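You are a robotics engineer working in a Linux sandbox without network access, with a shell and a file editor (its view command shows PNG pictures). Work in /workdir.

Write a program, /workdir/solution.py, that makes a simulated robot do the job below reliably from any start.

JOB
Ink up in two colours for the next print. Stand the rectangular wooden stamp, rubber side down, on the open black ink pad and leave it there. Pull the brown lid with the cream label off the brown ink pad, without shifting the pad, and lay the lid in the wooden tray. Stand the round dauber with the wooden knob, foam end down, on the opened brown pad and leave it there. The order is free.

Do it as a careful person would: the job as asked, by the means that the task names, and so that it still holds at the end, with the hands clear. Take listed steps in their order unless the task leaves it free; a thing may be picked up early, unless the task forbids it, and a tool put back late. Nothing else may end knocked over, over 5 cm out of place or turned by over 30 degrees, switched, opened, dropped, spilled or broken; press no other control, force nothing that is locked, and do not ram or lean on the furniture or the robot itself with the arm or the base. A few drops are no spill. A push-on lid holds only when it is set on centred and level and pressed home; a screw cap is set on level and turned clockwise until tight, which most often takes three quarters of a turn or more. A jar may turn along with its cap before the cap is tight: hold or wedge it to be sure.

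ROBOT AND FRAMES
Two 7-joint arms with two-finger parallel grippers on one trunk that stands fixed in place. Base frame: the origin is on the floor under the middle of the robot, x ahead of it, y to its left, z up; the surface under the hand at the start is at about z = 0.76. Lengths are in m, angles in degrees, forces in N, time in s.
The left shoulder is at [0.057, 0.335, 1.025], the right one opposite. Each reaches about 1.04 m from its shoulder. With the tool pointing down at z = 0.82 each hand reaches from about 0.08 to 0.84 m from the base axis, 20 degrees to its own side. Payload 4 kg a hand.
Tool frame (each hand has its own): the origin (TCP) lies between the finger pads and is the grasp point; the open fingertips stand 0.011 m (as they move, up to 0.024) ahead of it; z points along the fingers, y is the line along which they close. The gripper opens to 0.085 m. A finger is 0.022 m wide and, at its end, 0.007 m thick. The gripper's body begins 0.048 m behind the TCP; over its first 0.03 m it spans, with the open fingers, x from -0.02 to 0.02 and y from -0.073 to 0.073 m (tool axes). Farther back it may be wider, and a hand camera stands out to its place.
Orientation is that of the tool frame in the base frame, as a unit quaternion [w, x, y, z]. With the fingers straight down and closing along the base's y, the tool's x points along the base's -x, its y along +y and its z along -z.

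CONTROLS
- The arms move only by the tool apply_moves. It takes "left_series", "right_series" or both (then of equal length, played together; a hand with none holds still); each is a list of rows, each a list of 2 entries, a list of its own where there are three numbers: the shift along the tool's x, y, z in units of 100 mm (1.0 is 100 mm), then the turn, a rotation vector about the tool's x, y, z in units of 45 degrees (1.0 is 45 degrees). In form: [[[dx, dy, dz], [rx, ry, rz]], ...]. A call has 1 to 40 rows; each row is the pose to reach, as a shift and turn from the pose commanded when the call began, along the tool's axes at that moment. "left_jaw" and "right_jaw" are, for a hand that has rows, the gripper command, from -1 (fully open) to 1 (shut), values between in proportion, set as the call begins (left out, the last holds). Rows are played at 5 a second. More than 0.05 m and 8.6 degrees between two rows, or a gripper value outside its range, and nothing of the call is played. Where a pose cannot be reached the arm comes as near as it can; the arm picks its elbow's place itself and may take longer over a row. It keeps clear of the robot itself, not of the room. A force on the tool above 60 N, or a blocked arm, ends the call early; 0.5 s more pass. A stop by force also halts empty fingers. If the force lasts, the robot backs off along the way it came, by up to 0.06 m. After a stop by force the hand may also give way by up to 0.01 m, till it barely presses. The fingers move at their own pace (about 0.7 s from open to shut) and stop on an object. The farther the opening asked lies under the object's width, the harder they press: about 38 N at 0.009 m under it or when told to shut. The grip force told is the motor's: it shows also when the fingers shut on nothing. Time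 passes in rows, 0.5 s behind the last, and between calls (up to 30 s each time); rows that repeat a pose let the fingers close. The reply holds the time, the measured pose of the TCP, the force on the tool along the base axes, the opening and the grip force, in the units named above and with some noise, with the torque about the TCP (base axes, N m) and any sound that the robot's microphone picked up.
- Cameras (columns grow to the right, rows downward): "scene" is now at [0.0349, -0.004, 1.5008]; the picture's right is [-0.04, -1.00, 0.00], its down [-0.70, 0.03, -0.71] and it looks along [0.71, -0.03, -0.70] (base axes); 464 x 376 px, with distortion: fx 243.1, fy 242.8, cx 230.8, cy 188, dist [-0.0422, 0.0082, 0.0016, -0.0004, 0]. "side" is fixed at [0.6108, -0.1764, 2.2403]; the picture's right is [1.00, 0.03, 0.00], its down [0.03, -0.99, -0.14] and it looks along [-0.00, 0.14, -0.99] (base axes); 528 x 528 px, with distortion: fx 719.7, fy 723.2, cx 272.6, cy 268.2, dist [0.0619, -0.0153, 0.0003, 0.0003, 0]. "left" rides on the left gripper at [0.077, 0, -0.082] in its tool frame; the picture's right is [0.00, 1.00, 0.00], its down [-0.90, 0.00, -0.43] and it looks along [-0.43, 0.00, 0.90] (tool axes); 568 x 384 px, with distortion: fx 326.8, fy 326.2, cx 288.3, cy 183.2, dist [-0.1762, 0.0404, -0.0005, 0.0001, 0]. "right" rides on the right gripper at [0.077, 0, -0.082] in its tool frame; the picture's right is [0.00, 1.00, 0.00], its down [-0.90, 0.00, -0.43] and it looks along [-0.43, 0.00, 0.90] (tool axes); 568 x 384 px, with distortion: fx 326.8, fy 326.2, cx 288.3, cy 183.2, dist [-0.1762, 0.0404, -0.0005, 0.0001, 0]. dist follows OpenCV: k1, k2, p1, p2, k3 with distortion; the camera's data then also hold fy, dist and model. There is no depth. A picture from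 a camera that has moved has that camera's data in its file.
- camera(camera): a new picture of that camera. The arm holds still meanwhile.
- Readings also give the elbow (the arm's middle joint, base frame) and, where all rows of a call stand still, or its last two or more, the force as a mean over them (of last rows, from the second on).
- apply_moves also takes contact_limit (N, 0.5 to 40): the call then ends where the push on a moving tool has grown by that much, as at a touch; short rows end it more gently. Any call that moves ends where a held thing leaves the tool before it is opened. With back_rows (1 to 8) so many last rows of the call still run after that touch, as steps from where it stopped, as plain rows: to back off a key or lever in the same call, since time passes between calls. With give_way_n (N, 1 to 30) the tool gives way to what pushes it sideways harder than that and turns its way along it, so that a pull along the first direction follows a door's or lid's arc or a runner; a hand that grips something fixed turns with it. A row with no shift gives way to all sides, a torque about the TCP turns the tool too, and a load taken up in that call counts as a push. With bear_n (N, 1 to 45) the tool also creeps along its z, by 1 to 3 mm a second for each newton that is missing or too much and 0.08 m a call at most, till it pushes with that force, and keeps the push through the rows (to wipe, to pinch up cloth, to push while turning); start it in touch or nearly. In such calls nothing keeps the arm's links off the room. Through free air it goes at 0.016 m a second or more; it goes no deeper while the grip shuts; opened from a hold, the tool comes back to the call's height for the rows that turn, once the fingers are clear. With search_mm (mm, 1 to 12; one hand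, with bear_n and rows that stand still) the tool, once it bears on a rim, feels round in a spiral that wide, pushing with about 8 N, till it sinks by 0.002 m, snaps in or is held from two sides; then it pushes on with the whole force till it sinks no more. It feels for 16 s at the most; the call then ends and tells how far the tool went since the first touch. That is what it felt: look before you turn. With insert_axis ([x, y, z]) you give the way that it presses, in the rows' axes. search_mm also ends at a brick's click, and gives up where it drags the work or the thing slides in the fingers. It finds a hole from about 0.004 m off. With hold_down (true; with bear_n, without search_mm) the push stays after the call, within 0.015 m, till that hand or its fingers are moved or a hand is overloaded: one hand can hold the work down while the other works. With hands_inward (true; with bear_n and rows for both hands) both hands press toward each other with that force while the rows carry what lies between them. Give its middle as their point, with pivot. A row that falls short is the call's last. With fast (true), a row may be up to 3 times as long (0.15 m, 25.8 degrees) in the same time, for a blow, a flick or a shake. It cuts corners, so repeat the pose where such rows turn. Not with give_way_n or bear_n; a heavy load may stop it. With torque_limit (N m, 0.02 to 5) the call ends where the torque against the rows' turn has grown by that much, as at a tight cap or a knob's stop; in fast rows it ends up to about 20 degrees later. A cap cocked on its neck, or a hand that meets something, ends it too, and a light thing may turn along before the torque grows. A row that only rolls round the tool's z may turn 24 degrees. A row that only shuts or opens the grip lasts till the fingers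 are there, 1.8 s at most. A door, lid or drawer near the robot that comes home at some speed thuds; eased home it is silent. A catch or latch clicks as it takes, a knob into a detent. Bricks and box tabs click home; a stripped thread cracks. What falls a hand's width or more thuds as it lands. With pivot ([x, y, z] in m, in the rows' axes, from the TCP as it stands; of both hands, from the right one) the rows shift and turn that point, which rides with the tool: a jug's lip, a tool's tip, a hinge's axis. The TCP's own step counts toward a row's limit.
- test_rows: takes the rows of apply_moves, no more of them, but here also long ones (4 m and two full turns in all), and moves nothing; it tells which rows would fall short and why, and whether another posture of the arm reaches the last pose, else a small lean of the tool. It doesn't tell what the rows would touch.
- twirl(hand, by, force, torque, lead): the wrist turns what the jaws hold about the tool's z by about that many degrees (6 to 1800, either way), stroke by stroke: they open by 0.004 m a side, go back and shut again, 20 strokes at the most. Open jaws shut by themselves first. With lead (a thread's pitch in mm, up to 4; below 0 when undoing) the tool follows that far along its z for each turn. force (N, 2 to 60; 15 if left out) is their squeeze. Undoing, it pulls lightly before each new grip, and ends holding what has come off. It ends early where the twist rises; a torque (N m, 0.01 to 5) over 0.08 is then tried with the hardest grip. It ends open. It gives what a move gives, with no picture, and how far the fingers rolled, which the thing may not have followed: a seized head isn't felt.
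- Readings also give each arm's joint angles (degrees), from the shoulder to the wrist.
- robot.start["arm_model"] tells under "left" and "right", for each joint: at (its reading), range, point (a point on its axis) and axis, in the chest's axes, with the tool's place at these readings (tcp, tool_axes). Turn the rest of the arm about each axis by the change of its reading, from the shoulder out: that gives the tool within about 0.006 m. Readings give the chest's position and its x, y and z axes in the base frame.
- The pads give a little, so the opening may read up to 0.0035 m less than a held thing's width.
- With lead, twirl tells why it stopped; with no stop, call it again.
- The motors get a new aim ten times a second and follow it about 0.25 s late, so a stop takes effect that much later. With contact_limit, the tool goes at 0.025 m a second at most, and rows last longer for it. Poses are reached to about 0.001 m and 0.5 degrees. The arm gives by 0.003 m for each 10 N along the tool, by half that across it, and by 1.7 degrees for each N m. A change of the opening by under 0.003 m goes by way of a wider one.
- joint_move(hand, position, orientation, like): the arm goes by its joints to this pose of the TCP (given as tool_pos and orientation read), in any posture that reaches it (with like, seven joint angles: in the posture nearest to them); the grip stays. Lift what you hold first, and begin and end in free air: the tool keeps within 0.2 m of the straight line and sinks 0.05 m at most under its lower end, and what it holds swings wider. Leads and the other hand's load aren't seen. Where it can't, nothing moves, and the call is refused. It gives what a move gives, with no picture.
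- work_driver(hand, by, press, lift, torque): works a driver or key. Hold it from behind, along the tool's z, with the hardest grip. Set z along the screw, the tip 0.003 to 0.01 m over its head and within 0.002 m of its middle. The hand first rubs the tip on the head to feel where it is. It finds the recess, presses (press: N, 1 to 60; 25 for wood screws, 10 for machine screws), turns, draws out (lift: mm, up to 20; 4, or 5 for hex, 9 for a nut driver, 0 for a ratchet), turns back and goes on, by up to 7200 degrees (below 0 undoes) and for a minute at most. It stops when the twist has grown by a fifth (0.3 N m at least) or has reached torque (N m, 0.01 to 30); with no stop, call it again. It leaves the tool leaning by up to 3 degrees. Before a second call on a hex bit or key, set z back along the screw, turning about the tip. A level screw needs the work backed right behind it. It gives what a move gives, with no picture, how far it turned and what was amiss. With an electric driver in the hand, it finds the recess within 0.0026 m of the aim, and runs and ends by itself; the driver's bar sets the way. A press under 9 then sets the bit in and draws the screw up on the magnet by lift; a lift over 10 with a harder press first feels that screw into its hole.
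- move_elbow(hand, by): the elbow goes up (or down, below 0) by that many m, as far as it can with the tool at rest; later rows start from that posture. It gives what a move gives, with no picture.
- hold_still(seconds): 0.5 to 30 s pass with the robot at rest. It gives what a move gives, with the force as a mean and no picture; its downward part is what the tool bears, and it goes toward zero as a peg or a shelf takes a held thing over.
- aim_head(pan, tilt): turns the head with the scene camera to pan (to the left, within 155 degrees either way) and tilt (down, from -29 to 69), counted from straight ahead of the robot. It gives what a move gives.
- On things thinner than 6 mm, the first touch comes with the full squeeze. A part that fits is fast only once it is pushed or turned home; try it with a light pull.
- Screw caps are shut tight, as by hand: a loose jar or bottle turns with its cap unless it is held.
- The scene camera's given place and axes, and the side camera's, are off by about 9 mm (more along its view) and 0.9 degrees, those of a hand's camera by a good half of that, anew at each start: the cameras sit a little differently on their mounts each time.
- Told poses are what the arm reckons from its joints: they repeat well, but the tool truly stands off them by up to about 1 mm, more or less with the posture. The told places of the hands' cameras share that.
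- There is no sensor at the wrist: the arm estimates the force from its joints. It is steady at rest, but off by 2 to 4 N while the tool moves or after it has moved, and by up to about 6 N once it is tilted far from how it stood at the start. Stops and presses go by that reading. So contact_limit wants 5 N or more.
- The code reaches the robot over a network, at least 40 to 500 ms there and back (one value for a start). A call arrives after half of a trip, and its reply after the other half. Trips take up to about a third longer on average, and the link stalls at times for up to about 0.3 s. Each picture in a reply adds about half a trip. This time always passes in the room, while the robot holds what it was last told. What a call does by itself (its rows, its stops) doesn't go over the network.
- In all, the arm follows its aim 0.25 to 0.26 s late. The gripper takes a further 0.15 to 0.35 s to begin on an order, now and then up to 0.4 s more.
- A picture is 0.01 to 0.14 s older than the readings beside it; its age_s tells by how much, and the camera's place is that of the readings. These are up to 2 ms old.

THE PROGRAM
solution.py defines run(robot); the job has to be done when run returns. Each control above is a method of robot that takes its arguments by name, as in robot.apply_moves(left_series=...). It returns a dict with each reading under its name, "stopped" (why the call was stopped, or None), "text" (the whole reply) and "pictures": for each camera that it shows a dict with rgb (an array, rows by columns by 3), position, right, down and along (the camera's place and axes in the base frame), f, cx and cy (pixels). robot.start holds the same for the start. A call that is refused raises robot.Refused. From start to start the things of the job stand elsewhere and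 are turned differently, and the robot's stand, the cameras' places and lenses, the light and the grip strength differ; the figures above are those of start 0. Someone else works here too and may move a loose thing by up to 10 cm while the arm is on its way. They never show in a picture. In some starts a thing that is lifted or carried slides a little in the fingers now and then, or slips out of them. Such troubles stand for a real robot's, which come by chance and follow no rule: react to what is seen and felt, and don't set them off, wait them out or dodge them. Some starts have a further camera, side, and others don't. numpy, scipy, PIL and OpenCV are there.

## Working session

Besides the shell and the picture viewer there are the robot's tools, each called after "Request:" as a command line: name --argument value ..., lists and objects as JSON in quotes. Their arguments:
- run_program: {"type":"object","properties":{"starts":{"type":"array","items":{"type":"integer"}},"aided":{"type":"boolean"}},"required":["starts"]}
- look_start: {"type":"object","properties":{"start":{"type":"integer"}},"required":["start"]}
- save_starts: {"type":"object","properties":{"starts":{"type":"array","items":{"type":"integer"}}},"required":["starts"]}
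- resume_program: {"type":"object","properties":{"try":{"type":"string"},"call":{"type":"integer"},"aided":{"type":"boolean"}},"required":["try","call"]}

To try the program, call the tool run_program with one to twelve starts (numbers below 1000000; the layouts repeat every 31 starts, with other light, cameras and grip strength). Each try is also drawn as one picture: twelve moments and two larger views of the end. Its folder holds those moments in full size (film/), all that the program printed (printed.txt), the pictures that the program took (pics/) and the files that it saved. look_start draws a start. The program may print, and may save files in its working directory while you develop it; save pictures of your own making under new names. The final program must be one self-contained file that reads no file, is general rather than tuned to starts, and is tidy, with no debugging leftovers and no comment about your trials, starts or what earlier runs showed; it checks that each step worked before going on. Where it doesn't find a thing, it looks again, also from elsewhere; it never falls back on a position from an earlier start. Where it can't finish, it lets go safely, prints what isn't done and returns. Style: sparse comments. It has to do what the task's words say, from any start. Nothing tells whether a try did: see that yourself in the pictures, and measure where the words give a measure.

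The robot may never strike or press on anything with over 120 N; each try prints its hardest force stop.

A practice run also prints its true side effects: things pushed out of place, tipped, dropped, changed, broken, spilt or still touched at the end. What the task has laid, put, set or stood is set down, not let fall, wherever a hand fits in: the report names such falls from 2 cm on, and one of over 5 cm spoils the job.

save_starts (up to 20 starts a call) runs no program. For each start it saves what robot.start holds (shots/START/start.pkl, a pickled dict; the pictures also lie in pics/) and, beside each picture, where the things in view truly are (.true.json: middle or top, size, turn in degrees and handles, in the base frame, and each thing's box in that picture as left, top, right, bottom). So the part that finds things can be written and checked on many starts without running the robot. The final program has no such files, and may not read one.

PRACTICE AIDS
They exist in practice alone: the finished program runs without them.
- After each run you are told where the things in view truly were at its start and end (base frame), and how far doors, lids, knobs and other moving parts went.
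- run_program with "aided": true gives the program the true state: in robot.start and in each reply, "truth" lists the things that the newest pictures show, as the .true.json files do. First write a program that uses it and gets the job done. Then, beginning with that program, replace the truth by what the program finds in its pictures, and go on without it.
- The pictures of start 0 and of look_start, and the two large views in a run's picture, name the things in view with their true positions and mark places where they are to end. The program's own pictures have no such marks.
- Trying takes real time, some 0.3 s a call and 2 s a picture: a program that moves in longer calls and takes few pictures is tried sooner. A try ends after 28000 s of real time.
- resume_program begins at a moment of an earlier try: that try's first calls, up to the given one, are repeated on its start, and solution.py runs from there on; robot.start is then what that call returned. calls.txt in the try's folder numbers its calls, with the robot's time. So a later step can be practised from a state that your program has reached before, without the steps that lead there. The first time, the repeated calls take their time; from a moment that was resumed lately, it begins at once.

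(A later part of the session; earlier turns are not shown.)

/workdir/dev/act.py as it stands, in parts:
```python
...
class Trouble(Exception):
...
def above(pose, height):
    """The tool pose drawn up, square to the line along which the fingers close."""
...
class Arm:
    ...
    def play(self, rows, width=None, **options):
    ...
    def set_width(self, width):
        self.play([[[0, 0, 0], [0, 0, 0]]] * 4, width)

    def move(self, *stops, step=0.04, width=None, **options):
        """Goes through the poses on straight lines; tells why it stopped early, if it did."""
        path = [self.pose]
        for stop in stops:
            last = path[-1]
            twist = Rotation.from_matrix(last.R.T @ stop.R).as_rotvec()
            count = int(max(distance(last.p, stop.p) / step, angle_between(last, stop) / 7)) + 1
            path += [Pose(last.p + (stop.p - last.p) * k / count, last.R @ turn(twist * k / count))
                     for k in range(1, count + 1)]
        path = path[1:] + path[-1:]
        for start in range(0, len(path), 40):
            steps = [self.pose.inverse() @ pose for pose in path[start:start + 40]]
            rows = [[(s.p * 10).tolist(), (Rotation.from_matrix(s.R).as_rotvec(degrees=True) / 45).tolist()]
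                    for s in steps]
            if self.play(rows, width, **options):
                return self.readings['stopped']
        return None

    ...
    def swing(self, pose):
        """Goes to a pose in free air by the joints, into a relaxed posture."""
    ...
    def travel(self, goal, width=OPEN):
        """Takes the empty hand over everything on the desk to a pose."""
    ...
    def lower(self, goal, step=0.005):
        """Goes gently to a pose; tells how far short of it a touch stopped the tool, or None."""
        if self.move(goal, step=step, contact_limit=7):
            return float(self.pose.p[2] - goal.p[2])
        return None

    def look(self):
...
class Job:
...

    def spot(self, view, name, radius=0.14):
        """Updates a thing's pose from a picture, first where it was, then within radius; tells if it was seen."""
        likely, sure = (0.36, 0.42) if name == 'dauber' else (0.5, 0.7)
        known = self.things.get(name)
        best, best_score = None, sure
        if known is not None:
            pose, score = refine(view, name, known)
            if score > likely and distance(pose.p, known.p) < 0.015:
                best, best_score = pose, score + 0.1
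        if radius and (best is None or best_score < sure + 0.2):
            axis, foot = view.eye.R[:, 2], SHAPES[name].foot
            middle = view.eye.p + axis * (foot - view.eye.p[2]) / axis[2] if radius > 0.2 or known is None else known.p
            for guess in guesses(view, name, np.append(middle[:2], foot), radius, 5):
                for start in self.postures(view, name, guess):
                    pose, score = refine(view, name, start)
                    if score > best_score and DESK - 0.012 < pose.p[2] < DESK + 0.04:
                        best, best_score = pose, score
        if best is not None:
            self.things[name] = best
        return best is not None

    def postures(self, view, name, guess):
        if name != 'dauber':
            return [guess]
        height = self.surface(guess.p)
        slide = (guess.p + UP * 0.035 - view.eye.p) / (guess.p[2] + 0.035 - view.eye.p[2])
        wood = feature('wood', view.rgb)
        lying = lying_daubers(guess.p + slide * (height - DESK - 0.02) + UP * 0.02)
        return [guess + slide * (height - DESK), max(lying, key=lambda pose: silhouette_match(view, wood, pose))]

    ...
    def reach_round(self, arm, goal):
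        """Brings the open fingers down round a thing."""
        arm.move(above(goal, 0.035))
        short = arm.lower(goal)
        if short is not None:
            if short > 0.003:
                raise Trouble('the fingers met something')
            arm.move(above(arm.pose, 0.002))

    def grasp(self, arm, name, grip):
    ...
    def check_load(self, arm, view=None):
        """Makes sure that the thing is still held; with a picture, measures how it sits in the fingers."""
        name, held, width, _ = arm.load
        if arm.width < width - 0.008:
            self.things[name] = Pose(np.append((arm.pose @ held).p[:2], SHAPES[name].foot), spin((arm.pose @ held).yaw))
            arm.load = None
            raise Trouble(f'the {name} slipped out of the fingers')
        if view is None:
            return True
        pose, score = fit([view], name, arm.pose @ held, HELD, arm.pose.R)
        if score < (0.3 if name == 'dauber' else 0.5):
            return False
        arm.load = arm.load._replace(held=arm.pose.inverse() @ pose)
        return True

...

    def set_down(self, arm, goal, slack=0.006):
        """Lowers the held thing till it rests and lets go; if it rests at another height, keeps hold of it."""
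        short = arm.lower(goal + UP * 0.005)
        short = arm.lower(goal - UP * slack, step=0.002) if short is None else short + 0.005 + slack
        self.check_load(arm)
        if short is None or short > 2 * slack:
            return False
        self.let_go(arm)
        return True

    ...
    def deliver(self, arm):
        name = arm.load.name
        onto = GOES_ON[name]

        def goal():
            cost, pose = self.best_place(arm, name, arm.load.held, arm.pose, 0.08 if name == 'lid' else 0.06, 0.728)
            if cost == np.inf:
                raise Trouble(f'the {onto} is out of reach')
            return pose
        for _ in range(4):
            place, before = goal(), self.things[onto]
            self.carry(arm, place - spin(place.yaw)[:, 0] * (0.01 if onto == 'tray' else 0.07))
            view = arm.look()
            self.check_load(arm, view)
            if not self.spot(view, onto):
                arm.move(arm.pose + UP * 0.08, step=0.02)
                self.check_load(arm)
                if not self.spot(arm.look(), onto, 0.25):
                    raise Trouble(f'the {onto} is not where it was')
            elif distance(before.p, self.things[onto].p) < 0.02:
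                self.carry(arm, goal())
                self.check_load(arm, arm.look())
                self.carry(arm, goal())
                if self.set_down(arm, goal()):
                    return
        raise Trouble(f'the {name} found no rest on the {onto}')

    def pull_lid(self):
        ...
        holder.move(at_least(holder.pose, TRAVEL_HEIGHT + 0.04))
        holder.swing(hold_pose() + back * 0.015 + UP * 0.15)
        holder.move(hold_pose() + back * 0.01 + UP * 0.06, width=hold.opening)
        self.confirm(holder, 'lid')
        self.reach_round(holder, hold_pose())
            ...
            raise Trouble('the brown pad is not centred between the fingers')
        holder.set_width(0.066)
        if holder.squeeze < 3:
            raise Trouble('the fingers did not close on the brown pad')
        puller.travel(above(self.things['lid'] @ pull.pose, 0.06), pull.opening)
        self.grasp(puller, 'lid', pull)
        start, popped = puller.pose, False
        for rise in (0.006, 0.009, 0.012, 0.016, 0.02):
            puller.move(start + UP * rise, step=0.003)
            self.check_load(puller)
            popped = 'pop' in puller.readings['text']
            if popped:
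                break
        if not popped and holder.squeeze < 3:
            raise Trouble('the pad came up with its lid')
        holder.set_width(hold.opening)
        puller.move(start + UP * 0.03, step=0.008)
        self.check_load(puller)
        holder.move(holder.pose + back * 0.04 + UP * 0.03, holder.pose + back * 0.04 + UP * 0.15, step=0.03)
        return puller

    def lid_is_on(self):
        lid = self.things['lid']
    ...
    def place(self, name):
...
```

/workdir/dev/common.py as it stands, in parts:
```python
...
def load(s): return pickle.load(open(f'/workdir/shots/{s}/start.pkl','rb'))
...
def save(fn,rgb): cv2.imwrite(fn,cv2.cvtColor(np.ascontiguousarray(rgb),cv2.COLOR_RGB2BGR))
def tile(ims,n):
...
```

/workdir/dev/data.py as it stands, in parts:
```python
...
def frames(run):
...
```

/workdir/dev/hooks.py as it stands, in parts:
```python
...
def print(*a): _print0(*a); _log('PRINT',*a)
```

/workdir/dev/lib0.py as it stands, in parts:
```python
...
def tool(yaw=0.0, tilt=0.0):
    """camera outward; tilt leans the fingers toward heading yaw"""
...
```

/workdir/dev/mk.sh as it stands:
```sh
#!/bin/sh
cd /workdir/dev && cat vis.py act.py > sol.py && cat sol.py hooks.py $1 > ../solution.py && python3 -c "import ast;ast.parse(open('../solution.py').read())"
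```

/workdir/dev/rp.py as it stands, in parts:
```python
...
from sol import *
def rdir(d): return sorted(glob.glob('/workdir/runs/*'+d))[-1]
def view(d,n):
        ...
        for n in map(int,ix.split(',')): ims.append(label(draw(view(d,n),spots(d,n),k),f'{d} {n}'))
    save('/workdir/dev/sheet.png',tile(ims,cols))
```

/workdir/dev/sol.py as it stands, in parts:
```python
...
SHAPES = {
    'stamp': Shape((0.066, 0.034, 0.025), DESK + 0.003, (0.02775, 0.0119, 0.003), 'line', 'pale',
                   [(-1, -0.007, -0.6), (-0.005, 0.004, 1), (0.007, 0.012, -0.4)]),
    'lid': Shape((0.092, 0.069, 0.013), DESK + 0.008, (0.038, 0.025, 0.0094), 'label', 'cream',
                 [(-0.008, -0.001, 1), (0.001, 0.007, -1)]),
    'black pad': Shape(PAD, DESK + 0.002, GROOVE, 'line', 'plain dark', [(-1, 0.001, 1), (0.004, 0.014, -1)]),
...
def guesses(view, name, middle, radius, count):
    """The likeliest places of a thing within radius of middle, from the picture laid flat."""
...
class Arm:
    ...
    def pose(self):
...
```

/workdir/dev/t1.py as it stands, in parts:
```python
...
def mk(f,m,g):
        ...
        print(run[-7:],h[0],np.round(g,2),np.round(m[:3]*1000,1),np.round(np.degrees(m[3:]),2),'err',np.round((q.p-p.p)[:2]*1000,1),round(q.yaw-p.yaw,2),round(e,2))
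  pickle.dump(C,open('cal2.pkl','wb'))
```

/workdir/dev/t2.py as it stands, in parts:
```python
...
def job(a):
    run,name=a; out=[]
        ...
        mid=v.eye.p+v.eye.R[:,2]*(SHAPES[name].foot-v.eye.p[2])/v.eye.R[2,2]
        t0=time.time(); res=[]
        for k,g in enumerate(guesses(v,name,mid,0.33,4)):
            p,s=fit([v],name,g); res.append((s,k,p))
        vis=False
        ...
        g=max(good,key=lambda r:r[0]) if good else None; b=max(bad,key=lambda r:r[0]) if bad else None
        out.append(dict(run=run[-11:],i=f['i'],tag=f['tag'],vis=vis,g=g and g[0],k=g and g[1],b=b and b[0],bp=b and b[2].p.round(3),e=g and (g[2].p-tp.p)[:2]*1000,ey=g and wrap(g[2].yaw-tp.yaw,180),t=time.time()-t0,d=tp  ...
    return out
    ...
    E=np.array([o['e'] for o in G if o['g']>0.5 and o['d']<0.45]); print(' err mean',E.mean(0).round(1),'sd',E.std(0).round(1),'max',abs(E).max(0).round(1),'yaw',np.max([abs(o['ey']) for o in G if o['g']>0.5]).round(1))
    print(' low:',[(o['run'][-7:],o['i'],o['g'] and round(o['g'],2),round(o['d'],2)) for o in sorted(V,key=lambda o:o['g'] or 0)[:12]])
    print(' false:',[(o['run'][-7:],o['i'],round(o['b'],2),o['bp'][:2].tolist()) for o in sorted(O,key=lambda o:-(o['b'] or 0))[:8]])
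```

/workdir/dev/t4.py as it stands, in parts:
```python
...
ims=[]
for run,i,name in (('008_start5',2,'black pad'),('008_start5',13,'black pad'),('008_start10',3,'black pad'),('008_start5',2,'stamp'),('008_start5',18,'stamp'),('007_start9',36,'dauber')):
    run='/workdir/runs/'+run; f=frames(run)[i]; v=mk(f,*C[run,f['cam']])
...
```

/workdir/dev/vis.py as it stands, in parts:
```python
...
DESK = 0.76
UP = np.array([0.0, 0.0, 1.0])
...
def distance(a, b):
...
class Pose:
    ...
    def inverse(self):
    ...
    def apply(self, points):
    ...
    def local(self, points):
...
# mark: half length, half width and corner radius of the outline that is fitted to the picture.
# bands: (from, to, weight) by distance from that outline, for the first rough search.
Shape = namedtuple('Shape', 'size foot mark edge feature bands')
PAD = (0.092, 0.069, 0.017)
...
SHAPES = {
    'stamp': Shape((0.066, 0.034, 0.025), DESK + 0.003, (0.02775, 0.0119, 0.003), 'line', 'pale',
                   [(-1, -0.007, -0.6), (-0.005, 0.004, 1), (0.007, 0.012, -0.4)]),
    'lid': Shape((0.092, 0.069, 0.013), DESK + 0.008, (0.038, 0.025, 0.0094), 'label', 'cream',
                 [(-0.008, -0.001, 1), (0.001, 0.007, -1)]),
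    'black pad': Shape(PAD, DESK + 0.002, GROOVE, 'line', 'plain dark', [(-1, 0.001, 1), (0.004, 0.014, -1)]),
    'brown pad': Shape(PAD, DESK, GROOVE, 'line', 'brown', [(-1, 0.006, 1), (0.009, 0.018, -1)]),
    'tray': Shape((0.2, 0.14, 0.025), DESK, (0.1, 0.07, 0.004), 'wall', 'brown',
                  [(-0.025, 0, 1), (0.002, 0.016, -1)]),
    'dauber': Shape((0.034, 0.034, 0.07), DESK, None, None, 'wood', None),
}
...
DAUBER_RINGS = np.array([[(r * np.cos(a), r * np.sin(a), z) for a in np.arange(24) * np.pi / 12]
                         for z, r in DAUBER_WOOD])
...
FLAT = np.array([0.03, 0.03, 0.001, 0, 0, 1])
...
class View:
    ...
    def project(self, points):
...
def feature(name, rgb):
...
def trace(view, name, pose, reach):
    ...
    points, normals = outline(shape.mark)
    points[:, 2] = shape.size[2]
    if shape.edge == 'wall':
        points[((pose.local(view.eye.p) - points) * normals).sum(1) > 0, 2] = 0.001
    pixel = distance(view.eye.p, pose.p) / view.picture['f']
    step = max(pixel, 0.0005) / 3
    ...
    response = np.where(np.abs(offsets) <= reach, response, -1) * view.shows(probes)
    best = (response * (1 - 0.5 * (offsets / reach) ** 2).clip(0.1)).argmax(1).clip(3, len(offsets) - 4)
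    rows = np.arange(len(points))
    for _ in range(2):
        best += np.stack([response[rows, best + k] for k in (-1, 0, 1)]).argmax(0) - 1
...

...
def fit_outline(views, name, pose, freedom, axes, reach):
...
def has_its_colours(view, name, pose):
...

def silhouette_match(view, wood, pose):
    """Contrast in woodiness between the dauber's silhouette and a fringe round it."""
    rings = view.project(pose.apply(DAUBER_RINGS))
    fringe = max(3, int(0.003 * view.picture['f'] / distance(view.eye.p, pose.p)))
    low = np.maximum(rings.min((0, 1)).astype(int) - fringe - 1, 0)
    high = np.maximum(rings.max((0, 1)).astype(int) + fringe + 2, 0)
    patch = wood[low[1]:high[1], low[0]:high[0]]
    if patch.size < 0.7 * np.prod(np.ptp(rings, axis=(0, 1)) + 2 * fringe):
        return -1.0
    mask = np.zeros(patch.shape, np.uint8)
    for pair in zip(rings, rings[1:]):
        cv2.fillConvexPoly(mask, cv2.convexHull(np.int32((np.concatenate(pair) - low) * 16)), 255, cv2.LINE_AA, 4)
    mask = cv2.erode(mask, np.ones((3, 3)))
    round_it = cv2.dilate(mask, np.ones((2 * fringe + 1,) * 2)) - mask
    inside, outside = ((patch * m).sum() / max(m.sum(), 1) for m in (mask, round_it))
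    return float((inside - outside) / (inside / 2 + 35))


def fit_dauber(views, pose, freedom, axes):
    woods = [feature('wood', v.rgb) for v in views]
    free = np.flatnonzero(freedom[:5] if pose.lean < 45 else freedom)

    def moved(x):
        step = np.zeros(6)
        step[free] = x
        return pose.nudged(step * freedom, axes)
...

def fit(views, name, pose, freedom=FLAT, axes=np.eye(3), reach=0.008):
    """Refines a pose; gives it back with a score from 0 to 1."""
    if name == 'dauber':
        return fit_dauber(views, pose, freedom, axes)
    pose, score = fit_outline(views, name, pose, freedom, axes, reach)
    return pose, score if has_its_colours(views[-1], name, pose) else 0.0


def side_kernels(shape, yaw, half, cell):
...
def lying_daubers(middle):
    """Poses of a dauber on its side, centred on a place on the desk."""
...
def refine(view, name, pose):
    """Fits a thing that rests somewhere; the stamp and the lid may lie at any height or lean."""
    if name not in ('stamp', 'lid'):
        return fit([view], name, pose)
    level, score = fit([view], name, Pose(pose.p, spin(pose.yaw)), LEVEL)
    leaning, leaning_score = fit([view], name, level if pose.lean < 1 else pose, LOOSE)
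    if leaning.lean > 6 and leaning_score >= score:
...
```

```bash
cd /workdir/dev && python3 - <<'EOF'
s=open('vis.py').read()
def rep(a,b):
    global s
    assert s.count(a)==1,(a,s.count(a)); s=s.replace(a,b)
rep("""# bands: (from""","""# levels: the outline's height, and its height on a side that faces the camera.
# bands: (from""")
rep("'size foot mark edge feature bands'","'size foot mark levels edge feature bands'")
rep("(0.02775, 0.0119, 0.003), 'line'","(0.02775, 0.0119, 0.003), (0.025, 0.025), 'line'")
rep("(0.038, 0.025, 0.0094), 'label'","(0.038, 0.025, 0.0094), (0.013, 0.013), 'label'")
rep("GROOVE, 'line', 'plain dark', [","GROOVE, (0.017, 0.012), 'line', 'plain dark',\n                       [")
rep("GROOVE, 'line', 'brown', [","GROOVE, (0.017, 0.012), 'line', 'brown',\n                       [")
rep("(0.1, 0.07, 0.004), 'wall'","(0.1005, 0.0705, 0.004), (0.021, 0.007), 'wall'")
rep("None, None, 'wood'","None, None, None, 'wood'")
rep("""    points[:, 2] = shape.size[2]
    if shape.edge == 'wall':
        points[((pose.local(view.eye.p) - points) * normals).sum(1) > 0, 2] = 0.001
""","""    facing = ((pose.local(view.eye.p) - points) * normals).sum(1) > 0
    points[:, 2] = np.where(facing, shape.levels[1], shape.levels[0])
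""")
rep("""    best = (response * (1 - 0.5 * (offsets / reach) ** 2).clip(0.1)).argmax(1).clip(3, len(offsets) - 4)
    rows = np.arange(len(points))
    for _ in range(2):""","""    nearness = (1 - 0.5 * (offsets / reach) ** 2).clip(0.1)
    best = (np.tanh(response / (6 * least)) * nearness).argmax(1).clip(arm, len(offsets) - arm)
    rows = np.arange(len(points))
    for _ in range(arm - 2):""")
rep("""def fit(views, name, pose, freedom=FLAT, axes=np.eye(3), reach=0.008):""","""def fit(views, name, pose, freedom=FLAT, axes=np.eye(3)):""")
rep("""    pose, score = fit_outline(views, name, pose, freedom, axes, reach)
    return pose, score if has_its_colours(views[-1], name, pose) else 0.0
""","""    best, best_score = pose, 0.0
    for reach in (0.004, 0.01):
        fitted, score = fit_outline(views, name, pose, freedom, axes, reach)
        if score > best_score and has_its_colours(views[-1], name, fitted):
            best, best_score = fitted, score
        if best_score > 0.93:
            break
    return best, best_score
""")
rep("""    if name not in ('stamp', 'lid'):
        return fit([view], name, pose)
""","""    if name == 'dauber':
        return fit([view], name, pose)
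    if name not in ('stamp', 'lid'):
        fitted, score = fit([view], name, pose)
        return Pose(np.append(fitted.p[:2], pose.p[2]), fitted.R), score
""")
rep("""    leaning, leaning_score = fit(""","""    if score > 0.93 and pose.lean < 1 and False:
        return level, score
    leaning, leaning_score = fit(""")
s=s.replace("""    if score > 0.93 and pose.lean < 1 and False:
        return level, score
""","")
a=s.index("def silhouette_match"); b=s.index("def fit_dauber")
s=s[:a]+'''def silhouette_match(view, wood, pose):
    """How well the dauber's silhouette covers the wood-coloured patch there, and no more."""
    rings = view.project(pose.apply(DAUBER_RINGS))
    fringe = int(0.008 * view.picture['f'] / distance(view.eye.p, pose.p)) + 1
    low = np.maximum(rings.min((0, 1)).astype(int) - fringe, 0)
    high = np.maximum(rings.max((0, 1)).astype(int) + fringe + 1, 0)
    window = np.s_[low[1]:high[1], low[0]:high[0]]
    patch, clear = wood[window], view.clear[window]
    if patch.size < 0.7 * np.prod(np.ptp(rings, axis=(0, 1)) + 2 * fringe):
        return 0.0
    mask = np.zeros(patch.shape, np.uint8)
    for pair in zip(rings, rings[1:]):
        cv2.fillConvexPoly(mask, cv2.convexHull(np.int32((np.concatenate(pair) - low) * 16)), 255, cv2.LINE_AA, 4)
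    mask = cv2.erode(mask, np.ones((3, 3))) / np.float32(255)
    inside = mask * clear
    outside = (cv2.dilate(mask, np.ones((2 * fringe + 1,) * 2)) - mask) * clear
    if inside.sum() < 0.6 * mask.sum() + 20:
        return 0.0
    level, ground = (patch * inside).sum() / inside.sum(), np.median(patch[outside > 0.5])
    woody = np.clip((patch - ground) / max(level - ground, 20) * 2 - 0.5, 0, 1)
    overlap = (woody * inside).sum() / (inside.sum() + (woody * outside).sum())
    return float(overlap * np.clip((level - ground) / 25, 0, 1))


'''+s[b:]
open('vis.py','w').write(s)
s=open('t2.py').read()
s=s.replace("p,s=fit([v],name,g); res.append((s,k,p))","""p,s=refine(v,name,g); res.append((s,k,p))
            if name=='dauber':
                w=feature('wood',v.rgb); q=max(lying_daubers(g.p),key=lambda q:silhouette_match(v,w,q)); p2,s2=refine(v,name,q)
                if tp is not None and distance(p.p[:2],tp.p[:2])<0.012: LY=s2
                else: res.append((s2,k,p2))""").replace("t0=time.time();","t0=time.time(); LY=0;").replace("vis=vis,","vis=vis,ly=LY,")
s=s.replace("    print(' low:'","    if name=='dauber': print(' lying',sorted([(round(o['ly'],2),round(o['g'],2),o['i']) for o in G])[::-1][:8])\n    print(' low:'")
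open('t2.py','w').write(s)
EOF
time OMP_NUM_THREADS=1 OPENBLAS_NUM_THREADS=1 python3 t2.py dauber 2>&1 | tail -30 | cut -c1-520
```

```text
== dauber visible 42 time 0.55 score pct [0.74 0.89 0.9  0.92] rank [40  0  1  1]
 err mean [0.1 0.1] sd [1.  0.8] max [2.7 1.6] yaw 88.0
 lying [(0.73, 0.86, 32), (0.69, 0.9, 32), (0.68, 0.93, 34), (0.67, 0.95, 34), (0.67, 0.94, 34), (0.67, 0.94, 34), (0.66, 0.94, 34), (0.65, 0.95, 34)]
 low: [('_start8', 34, 0.74, 0.2), ('_start2', 32, 0.86, 0.26), ('_start9', 3, 0.89, 0.45), ('_start6', 1, 0.89, 0.47), ('_start8', 32, 0.89, 0.24), ('start10', 33, 0.9, 0.23), ('start12', 1, 0.9, 0.44), ('_start7', 1, 0.9, 0.46), ('_start3', 1, 0.9, 0.47), ('_start9', 32, 0.9, 0.27), ('_start8', 1, 0.9, 0.45), ('_start5', 3, 0.9, 0.44)]
 false: [('start10', 33, 0.83, [0.414, -0.041]), ('start12', 1, 0.81, [0.286, -0.083]), ('start10', 34, 0.78, [0.417, -0.036]), ('_start2', 31, 0.77, [0.414, 0.081]), ('start12', 34, 0.77, [0.367, -0.549]), ('start24', 0, 0.77, [0.242, 0.062]), ('_start7', 33, 0.77, [0.324, -0.488]), ('_start7', 22, 0.75, [0.311, 0.691])]
real	0m39.348s
user	1m7.118s
sys	0m4.465s
```

```bash
cd /workdir/dev && cat > t6.py <<'EOF'
from t1 import *
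C=pickle.load(open('cal2.pkl','rb'))
ims=[]
for run,i in (('008_start8',34),('008_start10',33),('008_start12',1),('007_start2',31),('008_start12',34),('007_start7',33)):
    run='/workdir/runs/'+run; f=frames(run)[i]; v=mk(f,*C[run,f['cam']]); name='dauber'
    mid=v.eye.p+v.eye.R[:,2]*(SHAPES[name].foot-v.eye.p[2])/v.eye.R[2,2]
    im=f['pic']['rgb'].copy(); w=feature('wood',v.rgb)
    for k,g in enumerate(guesses(v,name,mid,0.33,4)):
        for st in (g,max(lying_daubers(g.p),key=lambda q:silhouette_match(v,w,q))):
            p,s=refine(v,name,st)
            if s>0.7:
                for q in v.project(p.apply(DAUBER_RINGS[[1,3,5]].reshape(-1,3))): cv2.circle(im,tuple(np.int32(q)),0,(0,255,0))
                cv2.putText(im,f'{s:.2f} {p.lean:.0f}',tuple(np.int32(q)+[10,15]),0,0.5,(255,255,0),1)
    ims.append(im)
save('sheet.png',tile(ims,3))
EOF
python3 t6.py
```

```text
(no output)
```

View /workdir/dev/sheet.png

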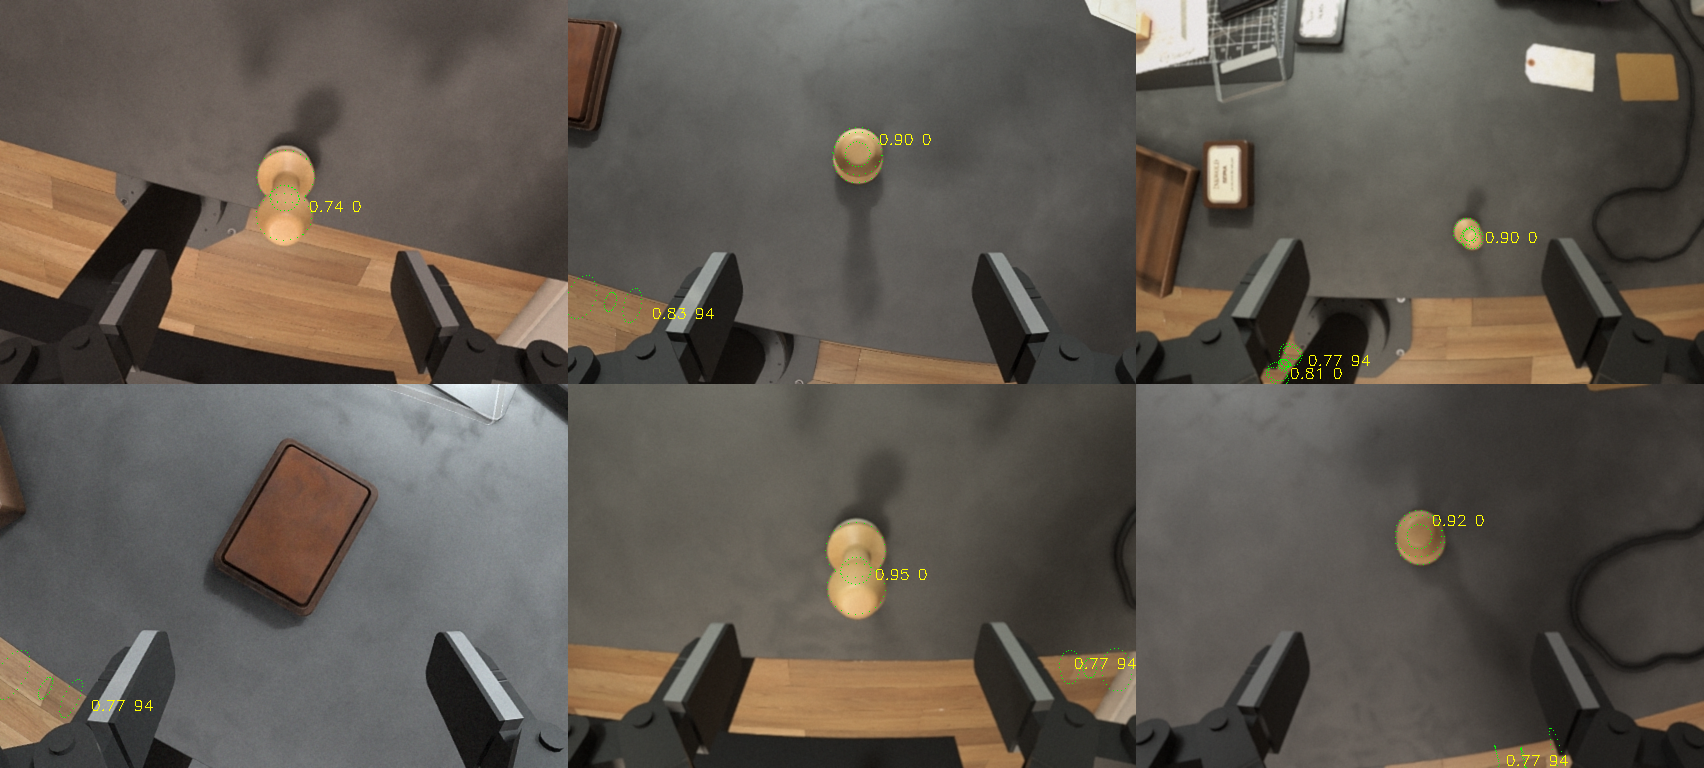

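```bash
cd /workdir/dev && python3 - <<'EOF'
s=open('vis.py').read()
def rep(a,b):
    global s
    assert s.count(a)==1,(a,s.count(a)); s=s.replace(a,b)
a=s.index("def silhouette_match"); b=s.index("def fit_dauber")
s=s[:a]+'''def cut_out(image, low, size):
    return cv2.warpAffine(image, np.float32([[1, 0, -low[0]], [0, 1, -low[1]]]), tuple(size), flags=cv2.INTER_NEAREST)


def silhouette_match(view, wood, pose):
    """How well the dauber's silhouette covers the wood-coloured patch there, and no more."""
    rings = view.project(pose.apply(DAUBER_RINGS))
    fringe = int(0.008 * view.picture['f'] / max(distance(view.eye.p, pose.p), 0.1)) + 1
    low = rings.min((0, 1)).astype(int) - fringe
    size = rings.max((0, 1)).astype(int) + fringe + 1 - low
    patch, clear = cut_out(wood, low, size), cut_out(view.clear, low, size)
    mask = np.zeros(patch.shape, np.uint8)
    for pair in zip(rings, rings[1:]):
        cv2.fillConvexPoly(mask, cv2.convexHull(np.int32((np.concatenate(pair) - low) * 16)), 255, cv2.LINE_AA, 4)
    mask = cv2.erode(mask, np.ones((3, 3))) / np.float32(255)
    ring = cv2.dilate(mask, np.ones((2 * fringe + 1,) * 2)) - mask
    inside, outside = mask * clear, ring * clear
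    if inside.sum() < 0.6 * mask.sum() + 20 or outside.max() < 1:
        return 0.0
    level, ground = (patch * inside).sum() / inside.sum(), np.median(patch[outside > 0.5])
    woody = np.clip((patch - ground) / max(level - ground, 20) * 2 - 0.5, 0, 1)
    spill = (woody * outside).sum() + 0.4 * (ring - outside).sum()
    return float((woody * inside).sum() / (inside.sum() + spill) * np.clip((level - ground) / 25, 0, 1))


'''+s[b:]
open('vis.py','w').write(s)

s=open('act.py').read()
a=s.index("    def spot("); b=s.index("    def postures")
s=s[:a]+'''    def spot(self, view, name, radius=0.14):
        """Updates a thing's pose from a picture, first where it was, then within radius; tells if it was seen."""
        known = self.things.get(name)
        best, best_score = None, 0.76 if name == 'dauber' else 0.66
        if known is not None:
            pose, score = refine(view, name, known)
            if score > 0.48 and distance(pose.p, known.p) < 0.015:
                only_confirms = score < 0.8 and distance(pose.p, known.p) < 0.005
                best, best_score = known if only_confirms else pose, max(best_score, score + 0.1)
        if best is None or best_score < 0.9:
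            axis, foot = view.eye.R[:, 2], SHAPES[name].foot
            middle = view.eye.p + axis * (foot - view.eye.p[2]) / axis[2] if known is None else known.p
            for guess in guesses(view, name, np.append(middle[:2], foot), radius, 5):
                for start in self.postures(view, name, guess):
                    pose, score = refine(view, name, start)
                    if score > best_score and DESK - 0.012 < pose.p[2] < DESK + 0.04:
                        best, best_score = pose, score
                if best_score > 0.9:
                    break
        if best is not None:
            self.things[name] = best
        return best is not None

'''+s[b:]
rep("if score < (0.3 if name == 'dauber' else 0.5):","if score < 0.45:")
rep("""    def set_down(self, arm, goal, slack=0.006):
        \"\"\"Lowers the held thing till it rests and lets go; if it rests at another height, keeps hold of it.\"\"\"
        short = arm.lower(goal + UP * 0.005)
        short = arm.lower(goal - UP * slack, step=0.002) if short is None else short + 0.005 + slack
        self.check_load(arm)
        if short is None or short > 2 * slack:
            return False
""","""    def set_down(self, arm, goal):
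        \"\"\"Lowers the held thing till it rests and lets go; if it rests at another height, keeps hold of it.\"\"\"
        touched = arm.lower(goal + UP * 0.007) or arm.lower(goal - UP * 0.012, step=0.002)
        self.check_load(arm)
        if not touched or abs(arm.pose.p[2] - goal.p[2]) > 0.007:
            return False
""")
rep("""        \"\"\"Goes gently to a pose; tells how far short of it a touch stopped the tool, or None.\"\"\"
        if self.move(goal, step=step, contact_limit=7):
            return float(self.pose.p[2] - goal.p[2])
        return None
""","""        \"\"\"Goes gently toward a pose; tells whether a touch stopped the tool.\"\"\"
        return bool(self.move(goal, step=step, contact_limit=7))
""")
rep("""        short = arm.lower(goal)
        if short is not None:
            if short > 0.003:
""","""        if arm.lower(goal):
            if arm.pose.p[2] - goal.p[2] > 0.003:
""")
rep("(0.01 if onto == 'tray' else 0.07))","(0.01 if onto == 'tray' else 0.045 + 0.035 * place.R[2, 0]))")
a=s.index("        holder.set_width(0.066)"); b=s.index("        holder.move(holder.pose + back * 0.04")
s=s[:a]+'''        holder.set_width(0.066)
        if holder.squeeze < 2.5:
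            raise Trouble('the fingers did not close on the brown pad')
        if holder.squeeze < 8:
            holder.set_width(holder.width - (holder.width - 0.066) * 10 / holder.squeeze)
        puller.travel(above(self.things['lid'] @ pull.pose, 0.06), pull.opening)
        self.grasp(puller, 'lid', pull)
        holder.press_down(12)
        start = puller.pose
        for _ in range(10):
            puller.play(puller.rows([puller.pose + UP * 0.003] * 2))
            self.check_load(puller)
            if 'pop' in puller.readings['text'] or puller.pose.p[2] - start.p[2] > 0.02:
                break
        if holder.squeeze < 2.5:
            raise Trouble('the pad came up with its lid')
        holder.move(holder.pose + UP * 0.009, step=0.003, width=hold.opening)
        holder.set_width(hold.opening)
        puller.move(start + UP * 0.03, step=0.008)
        self.check_load(puller)
'''+s[b:]
rep("""    def move(self, *stops""","""    def rows(self, path):
        steps = [self.pose.inverse() @ pose for pose in path]
        return [[(s.p * 10).tolist(), (Rotation.from_matrix(s.R).as_rotvec(degrees=True) / 45).tolist()] for s in steps]

    def press_down(self, force):
        self.play(self.rows([self.pose] * 6), bear_n=force, hold_down=True, insert_axis=(-self.pose.R[2]).tolist())

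    def move(self, *stops""")
rep("""            steps = [self.pose.inverse() @ pose for pose in path[start:start + 40]]
            rows = [[(s.p * 10).tolist(), (Rotation.from_matrix(s.R).as_rotvec(degrees=True) / 45).tolist()]
                    for s in steps]
            if self.play(rows, width, **options):""","""            if self.play(self.rows(path[start:start + 40]), width, **options):""")
rep("self.play([[[0, 0, 0], [0, 0, 0]]] * 4, width)","self.play(self.rows([self.pose] * 4), width)")
open('act.py','w').write(s)
EOF
OMP_NUM_THREADS=1 OPENBLAS_NUM_THREADS=1 python3 t2.py dauber 2>&1 | tail -30 | cut -c1-400; ./mk.sh; cat > lg.sh <<'EOF'
#!/bin/sh
# brief digest of runs: lg.sh 012
for d in /workdir/runs/$1_*; do echo "== $(basename $d)"; grep -E "^(CAL.*False|PLACED|PRINT|GRIP|LOAD.*False)|left the tool|out of reach|swing.*travel" $d/log.txt | sed 's/np.float64//g; s/\([0-9]\.[0-9]\{4\}\)[0-9]*/\1/g' | awk '!/^PLACED.*True/ || !s[$2]++' | cut -c1-${2:-150}; done
EOF
chmod +x lg.sh
```

```text
== dauber visible 42 time 0.61 score pct [0.74 0.89 0.9  0.92] rank [40  0  1  1]
 err mean [0.1 0.1] sd [1.  0.8] max [2.7 1.6] yaw 88.0
 lying [(0.73, 0.86, 32), (0.69, 0.9, 32), (0.68, 0.93, 34), (0.67, 0.95, 34), (0.67, 0.94, 34), (0.67, 0.94, 34), (0.66, 0.94, 34), (0.65, 0.95, 34)]
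 low: [('_start8', 34, 0.74, 0.2), ('_start2', 32, 0.86, 0.26), ('_start9', 3, 0.89, 0.45), ('_start6', 1, 0.89, 0.47), ('_start8', 32, 0.89, 0.24), ('start10', 33, 0.9, 0.23), ('start12', 1, 0.9, 0.44), ('_start7', 1, 0.9, 0.46), ('_start3', 1, 0.9, 0.47), ('_start9', 32, 0.9, 0.27), ('_start8', 1, 0.9, 0.45), ('_start5', 3, 0.9, 0.44)]
 false: [('_start4', 1, 0.64, [0.284, -0.085]), ('_start4', 0, 0.64, [0.286, 0.084]), ('start12', 33, 0.63, [0.36, -0.111]), ('start12', 1, 0.62, [0.287, -0.084]), ('_start7', 0, 0.62, [0.634, 0.353]), ('start10', 33, 0.62, [0.414, -0.041]), ('start10', 34, 0.62, [0.417, -0.037]), ('_start5', 22, 0.62, [0.732, 0.355])]
```

Request:
run_program --starts '[2,11,12,24]'

```text
start 2: the program ran to its end; ended at 664 s after 407 calls; force stops 0; side effects: dauber tipped; picture: runs/012_start2/film.png
truly, at the start (base frame, m): wooden stamp middle [0.816, 0.133, 0.776], turned -90.0 degrees; black ink pad middle [0.872, -0.062, 0.771], turned -97.0 degrees; sepia ink pad middle [0.59, -0.05, 0.768], turned 0.0 degrees; tray for finished cards middle [0.517, 0.241, 0.772], turned -128.0 degrees; ink dauber middle [0.715, -0.396, 0.795], turned 92.0 degrees; ink pad lid middle [0.59, -0.05, 0.775], turned 0.0 degrees; pink ledger card middle [0.816, 0.133, 0.763], turned -82.0 degrees; square acrylic block middle [0.752, -0.072, 0.77], turned -77.0 degrees; long lettering stamp middle [0.752, -0.072, 0.764], turned 103.0 degrees; scrap paper sheet middle [0.856, 0.172, 0.763], its own corners [[0.722, 0.319, 0.763], [0.765, -0.004, 0.763], [0.989, 0.026, 0.763], [0.946, 0.349, 0.763]], 100% lying open; ink pad lid middle [0.814, -0.178, 0.766], turned -4.0 degrees
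truly, at the end (base frame, m): wooden stamp middle [0.872, -0.065, 0.792], turned -97.0 degrees; black ink pad middle [0.873, -0.062, 0.771], turned -97.0 degrees; sepia ink pad middle [0.593, -0.049, 0.768], turned 0.0 degrees; tray for finished cards middle [0.517, 0.241, 0.772], turned -128.0 degrees; ink dauber middle [0.62, 0.031, 0.775], turned -177.0 degrees; ink pad lid middle [0.516, 0.239, 0.771], turned -37.0 degrees; white tag middle [0.74, -0.51, 0.76], turned -96.0 degrees; heat tool cord middle [0.662, -0.696, 0.765]; kraft backing card middle [0.735, -0.65, 0.76], turned -86.0 degrees; heat tool switch middle [0.86, -0.521, 0.82], slid to 0.0 (shut 0.0, open 0.012)
truly, parts that move: heat tool switch slides from 0 (shut) to 12 (open) mm: 0 at the start, 0 to 0 on the way, 0 at the end
dauber: the dauber found no rest on the brown pad
dauber: the dauber found no rest on the brown pad
dauber: the dauber found no rest on the brown pad
dauber: there is no way to take the dauber to the brown pad
dauber: there is no way to take the dauber to the brown pad
dauber: there is no way to take the dauber to the brown pad
dauber: there is no way to take the dauber to the brown pad
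dauber: there is no way to take the dauber to the brown pad
dauber: there is no way to take the dauber to the brown pad
dauber: there is no way to take the dauber to the brown pad
dauber: there is no way to take the dauber to the brown pad
Not done: the dauber is not standing on the brown pad

start 11: the program ran to its end; ended at 1923 s after 923 calls; force stops 0; side effects: dauber tipped; picture: runs/012_start11/film.png
truly, at the start (base frame, m): wooden stamp middle [0.765, 0.183, 0.776], turned -90.0 degrees; black ink pad middle [0.809, -0.009, 0.771], turned -74.0 degrees; sepia ink pad middle [0.54, 0.0, 0.768], turned 0.0 degrees; tray for finished cards middle [0.515, 0.177, 0.772], turned 48.0 degrees; ink dauber middle [0.535, -0.362, 0.795], turned 47.0 degrees; white tag middle [0.69, -0.46, 0.76], turned -96.0 degrees; ink pad lid middle [0.54, 0.0, 0.775], turned 0.0 degrees; ink pad lid middle [0.764, -0.128, 0.766], turned -4.0 degrees; pink ledger card middle [0.765, 0.183, 0.763], turned -82.0 degrees; scrap paper sheet middle [0.805, 0.223, 0.763], its own corners [[0.672, 0.369, 0.763], [0.715, 0.046, 0.763], [0.939, 0.076, 0.763], [0.896, 0.399, 0.763]], 100% lying open; square acrylic block middle [0.702, -0.021, 0.77], turned -77.0 degrees; heat tool middle [0.81, -0.458, 0.788], turned -90.0 degrees; long lettering stamp middle [0.702, -0.021, 0.764], turned 103.0 degrees; long acrylic block middle [0.87, -0.25, 0.765], turned -6.0 degrees; kraft backing card middle [0.685, -0.6, 0.76], turned -86.0 degrees; heat tool cord middle [0.612, -0.646, 0.765]
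truly, at the end (base frame, m): wooden stamp middle [0.81, -0.011, 0.792], turned -73.0 degrees; black ink pad middle [0.81, -0.01, 0.771], turned -74.0 degrees; sepia ink pad middle [0.539, 0.001, 0.768], turned 0.0 degrees; tray for finished cards middle [0.515, 0.177, 0.772], turned 48.0 degrees; ink dauber middle [0.488, -0.281, 0.775], turned 119.0 degrees; white tag middle [0.69, -0.46, 0.76], turned -96.0 degrees; ink pad lid middle [0.514, 0.175, 0.771], turned -42.0 degrees; heat tool cord middle [0.612, -0.646, 0.765]; kraft backing card middle [0.685, -0.6, 0.76], turned -86.0 degrees; heat tool middle [0.81, -0.458, 0.788], turned -90.0 degrees
truly, parts that move: heat tool switch slides from 0 (shut) to 12 (open) mm: 0 at the start, 0 to 0 on the way, 0 at the end
stamp: the stamp was not found
stamp: the stamp was not found
stamp: the stamp was not found
stamp: the stamp was not found
dauber: the dauber found no rest on the brown pad
dauber: the dauber was not found
dauber: there is no way to take the dauber to the brown pad
dauber: there is no way to take the dauber to the brown pad
stamp: the black pad was not found
stamp: the black pad was not found
stamp: the black pad was not found
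stamp: the black pad was not found
dauber: there is no way to take the dauber to the brown pad
dauber: there is no way to take the dauber to the brown pad
dauber: there is no way to take the dauber to the brown pad
dauber: there is no way to take the dauber to the brown pad
stamp: the black pad was not found
stamp: the black pad was not found
stamp: the black pad was not found
stamp: the black pad was not found
dauber: there is no way to take the dauber to the brown pad
dauber: there is no way to take the dauber to the brown pad
dauber: there is no way to take the dauber to the brown pad
dauber: there is no way to take the dauber to the brown pad
Not done: the stamp is not standing on the black pad; the dauber is not standing on the brown pad

start 12: the program ran to its end; ended at 897 s after 488 calls; force stops 0; side effects: card tray was pushed out of place; picture: runs/012_start12/film.png
truly, at the start (base frame, m): wooden stamp middle [0.765, 0.183, 0.776], turned -90.0 degrees; black ink pad middle [0.809, -0.009, 0.771], turned -74.0 degrees; sepia ink pad middle [0.54, 0.0, 0.768], turned 0.0 degrees; tray for finished cards middle [0.474, 0.148, 0.772], turned -18.0 degrees; ink dauber middle [0.465, -0.326, 0.795], turned -43.0 degrees; ink pad lid middle [0.54, 0.0, 0.775], turned 0.0 degrees; white tag middle [0.69, -0.46, 0.76], turned -96.0 degrees; ink pad lid middle [0.764, -0.128, 0.766], turned -4.0 degrees; square acrylic block middle [0.702, -0.021, 0.77], turned -77.0 degrees; long lettering stamp middle [0.702, -0.021, 0.764], turned 103.0 degrees; heat tool switch middle [0.81, -0.471, 0.82], slid to 0.0 (shut 0.0, open 0.012); heat tool middle [0.81, -0.458, 0.788], turned -90.0 degrees
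truly, at the end (base frame, m): wooden stamp middle [0.81, -0.01, 0.792], turned -73.0 degrees; black ink pad middle [0.81, -0.009, 0.771], turned -74.0 degrees; sepia ink pad middle [0.552, 0.008, 0.768], turned 0.0 degrees; tray for finished cards middle [0.463, 0.263, 0.772], turned -16.0 degrees; ink dauber middle [0.465, -0.326, 0.795], turned -43.0 degrees; white tag middle [0.69, -0.46, 0.76], turned -96.0 degrees; heat tool cord middle [0.612, -0.646, 0.765]; kraft backing card middle [0.685, -0.6, 0.76], turned -86.0 degrees; ink pad lid middle [0.494, 0.136, 0.766], turned -18.0 degrees; heat tool switch middle [0.81, -0.471, 0.82], slid to 0.0 (shut 0.0, open 0.012); heat tool middle [0.81, -0.458, 0.788], turned -90.0 degrees
truly, parts that move: heat tool switch slides from 0 (shut) to 12 (open) mm: 0 at the start, 0 to 0 on the way, 0 at the end
stamp: the black pad is out of reach
lid: the tray is not where it was
lid: the tray is not where it was
lid: the tray is not where it was
lid: the tray is not where it was
lid: the tray is not where it was
lid: the tray is not where it was
lid: the tray is not where it was
lid: the tray is not where it was
lid: there is no way to take the lid to the tray
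lid: the lid slipped out of the fingers
lid: the fingers met something
lid: the fingers met something
Not done: the brown lid is not lying in the tray; the dauber is not standing on the brown pad

start 24: the program ran to its end; ended at 739 s after 366 calls; force stops 0; side effects: none; picture: runs/012_start24/film.png
truly, at the start (base frame, m): wooden stamp middle [0.765, 0.183, 0.776], turned -90.0 degrees; black ink pad middle [0.809, -0.009, 0.771], turned -74.0 degrees; sepia ink pad middle [0.54, 0.0, 0.768], turned 0.0 degrees; tray for finished cards middle [0.567, 0.137, 0.772], turned -178.0 degrees; ink dauber middle [0.458, -0.094, 0.795], turned 21.0 degrees; pink ledger card middle [0.766, 0.183, 0.763], turned -82.0 degrees; ink pad lid middle [0.54, 0.0, 0.775], turned 0.0 degrees; scrap paper sheet middle [0.806, 0.222, 0.763], its own corners [[0.672, 0.369, 0.763], [0.715, 0.046, 0.763], [0.939, 0.076, 0.763], [0.896, 0.399, 0.763]], 100% lying open; square acrylic block middle [0.702, -0.022, 0.77], turned -77.0 degrees; ink pad lid middle [0.764, -0.128, 0.766], turned -4.0 degrees; long lettering stamp middle [0.702, -0.022, 0.764], turned 103.0 degrees; craft mat middle [0.899, 0.216, 0.761], turned -90.0 degrees; white tag middle [0.69, -0.46, 0.76], turned -96.0 degrees; 11 Janvier 1896 date stamp middle [0.894, 0.434, 0.769], turned -80.0 degrees; No 7 number stamp middle [0.891, 0.478, 0.769], turned -80.0 degrees; Fevrier month stamp middle [0.917, 0.428, 0.769], turned -80.0 degrees
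truly, at the end (base frame, m): wooden stamp middle [0.81, -0.01, 0.792], turned -74.0 degrees; black ink pad middle [0.81, -0.01, 0.771], turned -73.0 degrees; sepia ink pad middle [0.588, -0.045, 0.768], turned -5.0 degrees; tray for finished cards middle [0.564, 0.142, 0.772], turned 179.0 degrees; ink dauber middle [0.589, -0.042, 0.812], turned 13.0 degrees; white tag middle [0.69, -0.46, 0.76], turned -96.0 degrees; heat tool cord middle [0.612, -0.646, 0.765]; kraft backing card middle [0.685, -0.6, 0.76], turned -86.0 degrees; ink pad lid middle [0.564, 0.142, 0.771], turned -2.0 degrees; heat tool middle [0.81, -0.458, 0.788], turned -90.0 degrees
lid: the tray is not where it was
dauber: the dauber found no rest on the brown pad
dauber: the dauber found no rest on the brown pad
dauber: the dauber found no rest on the brown pad
All three steps are done.
```

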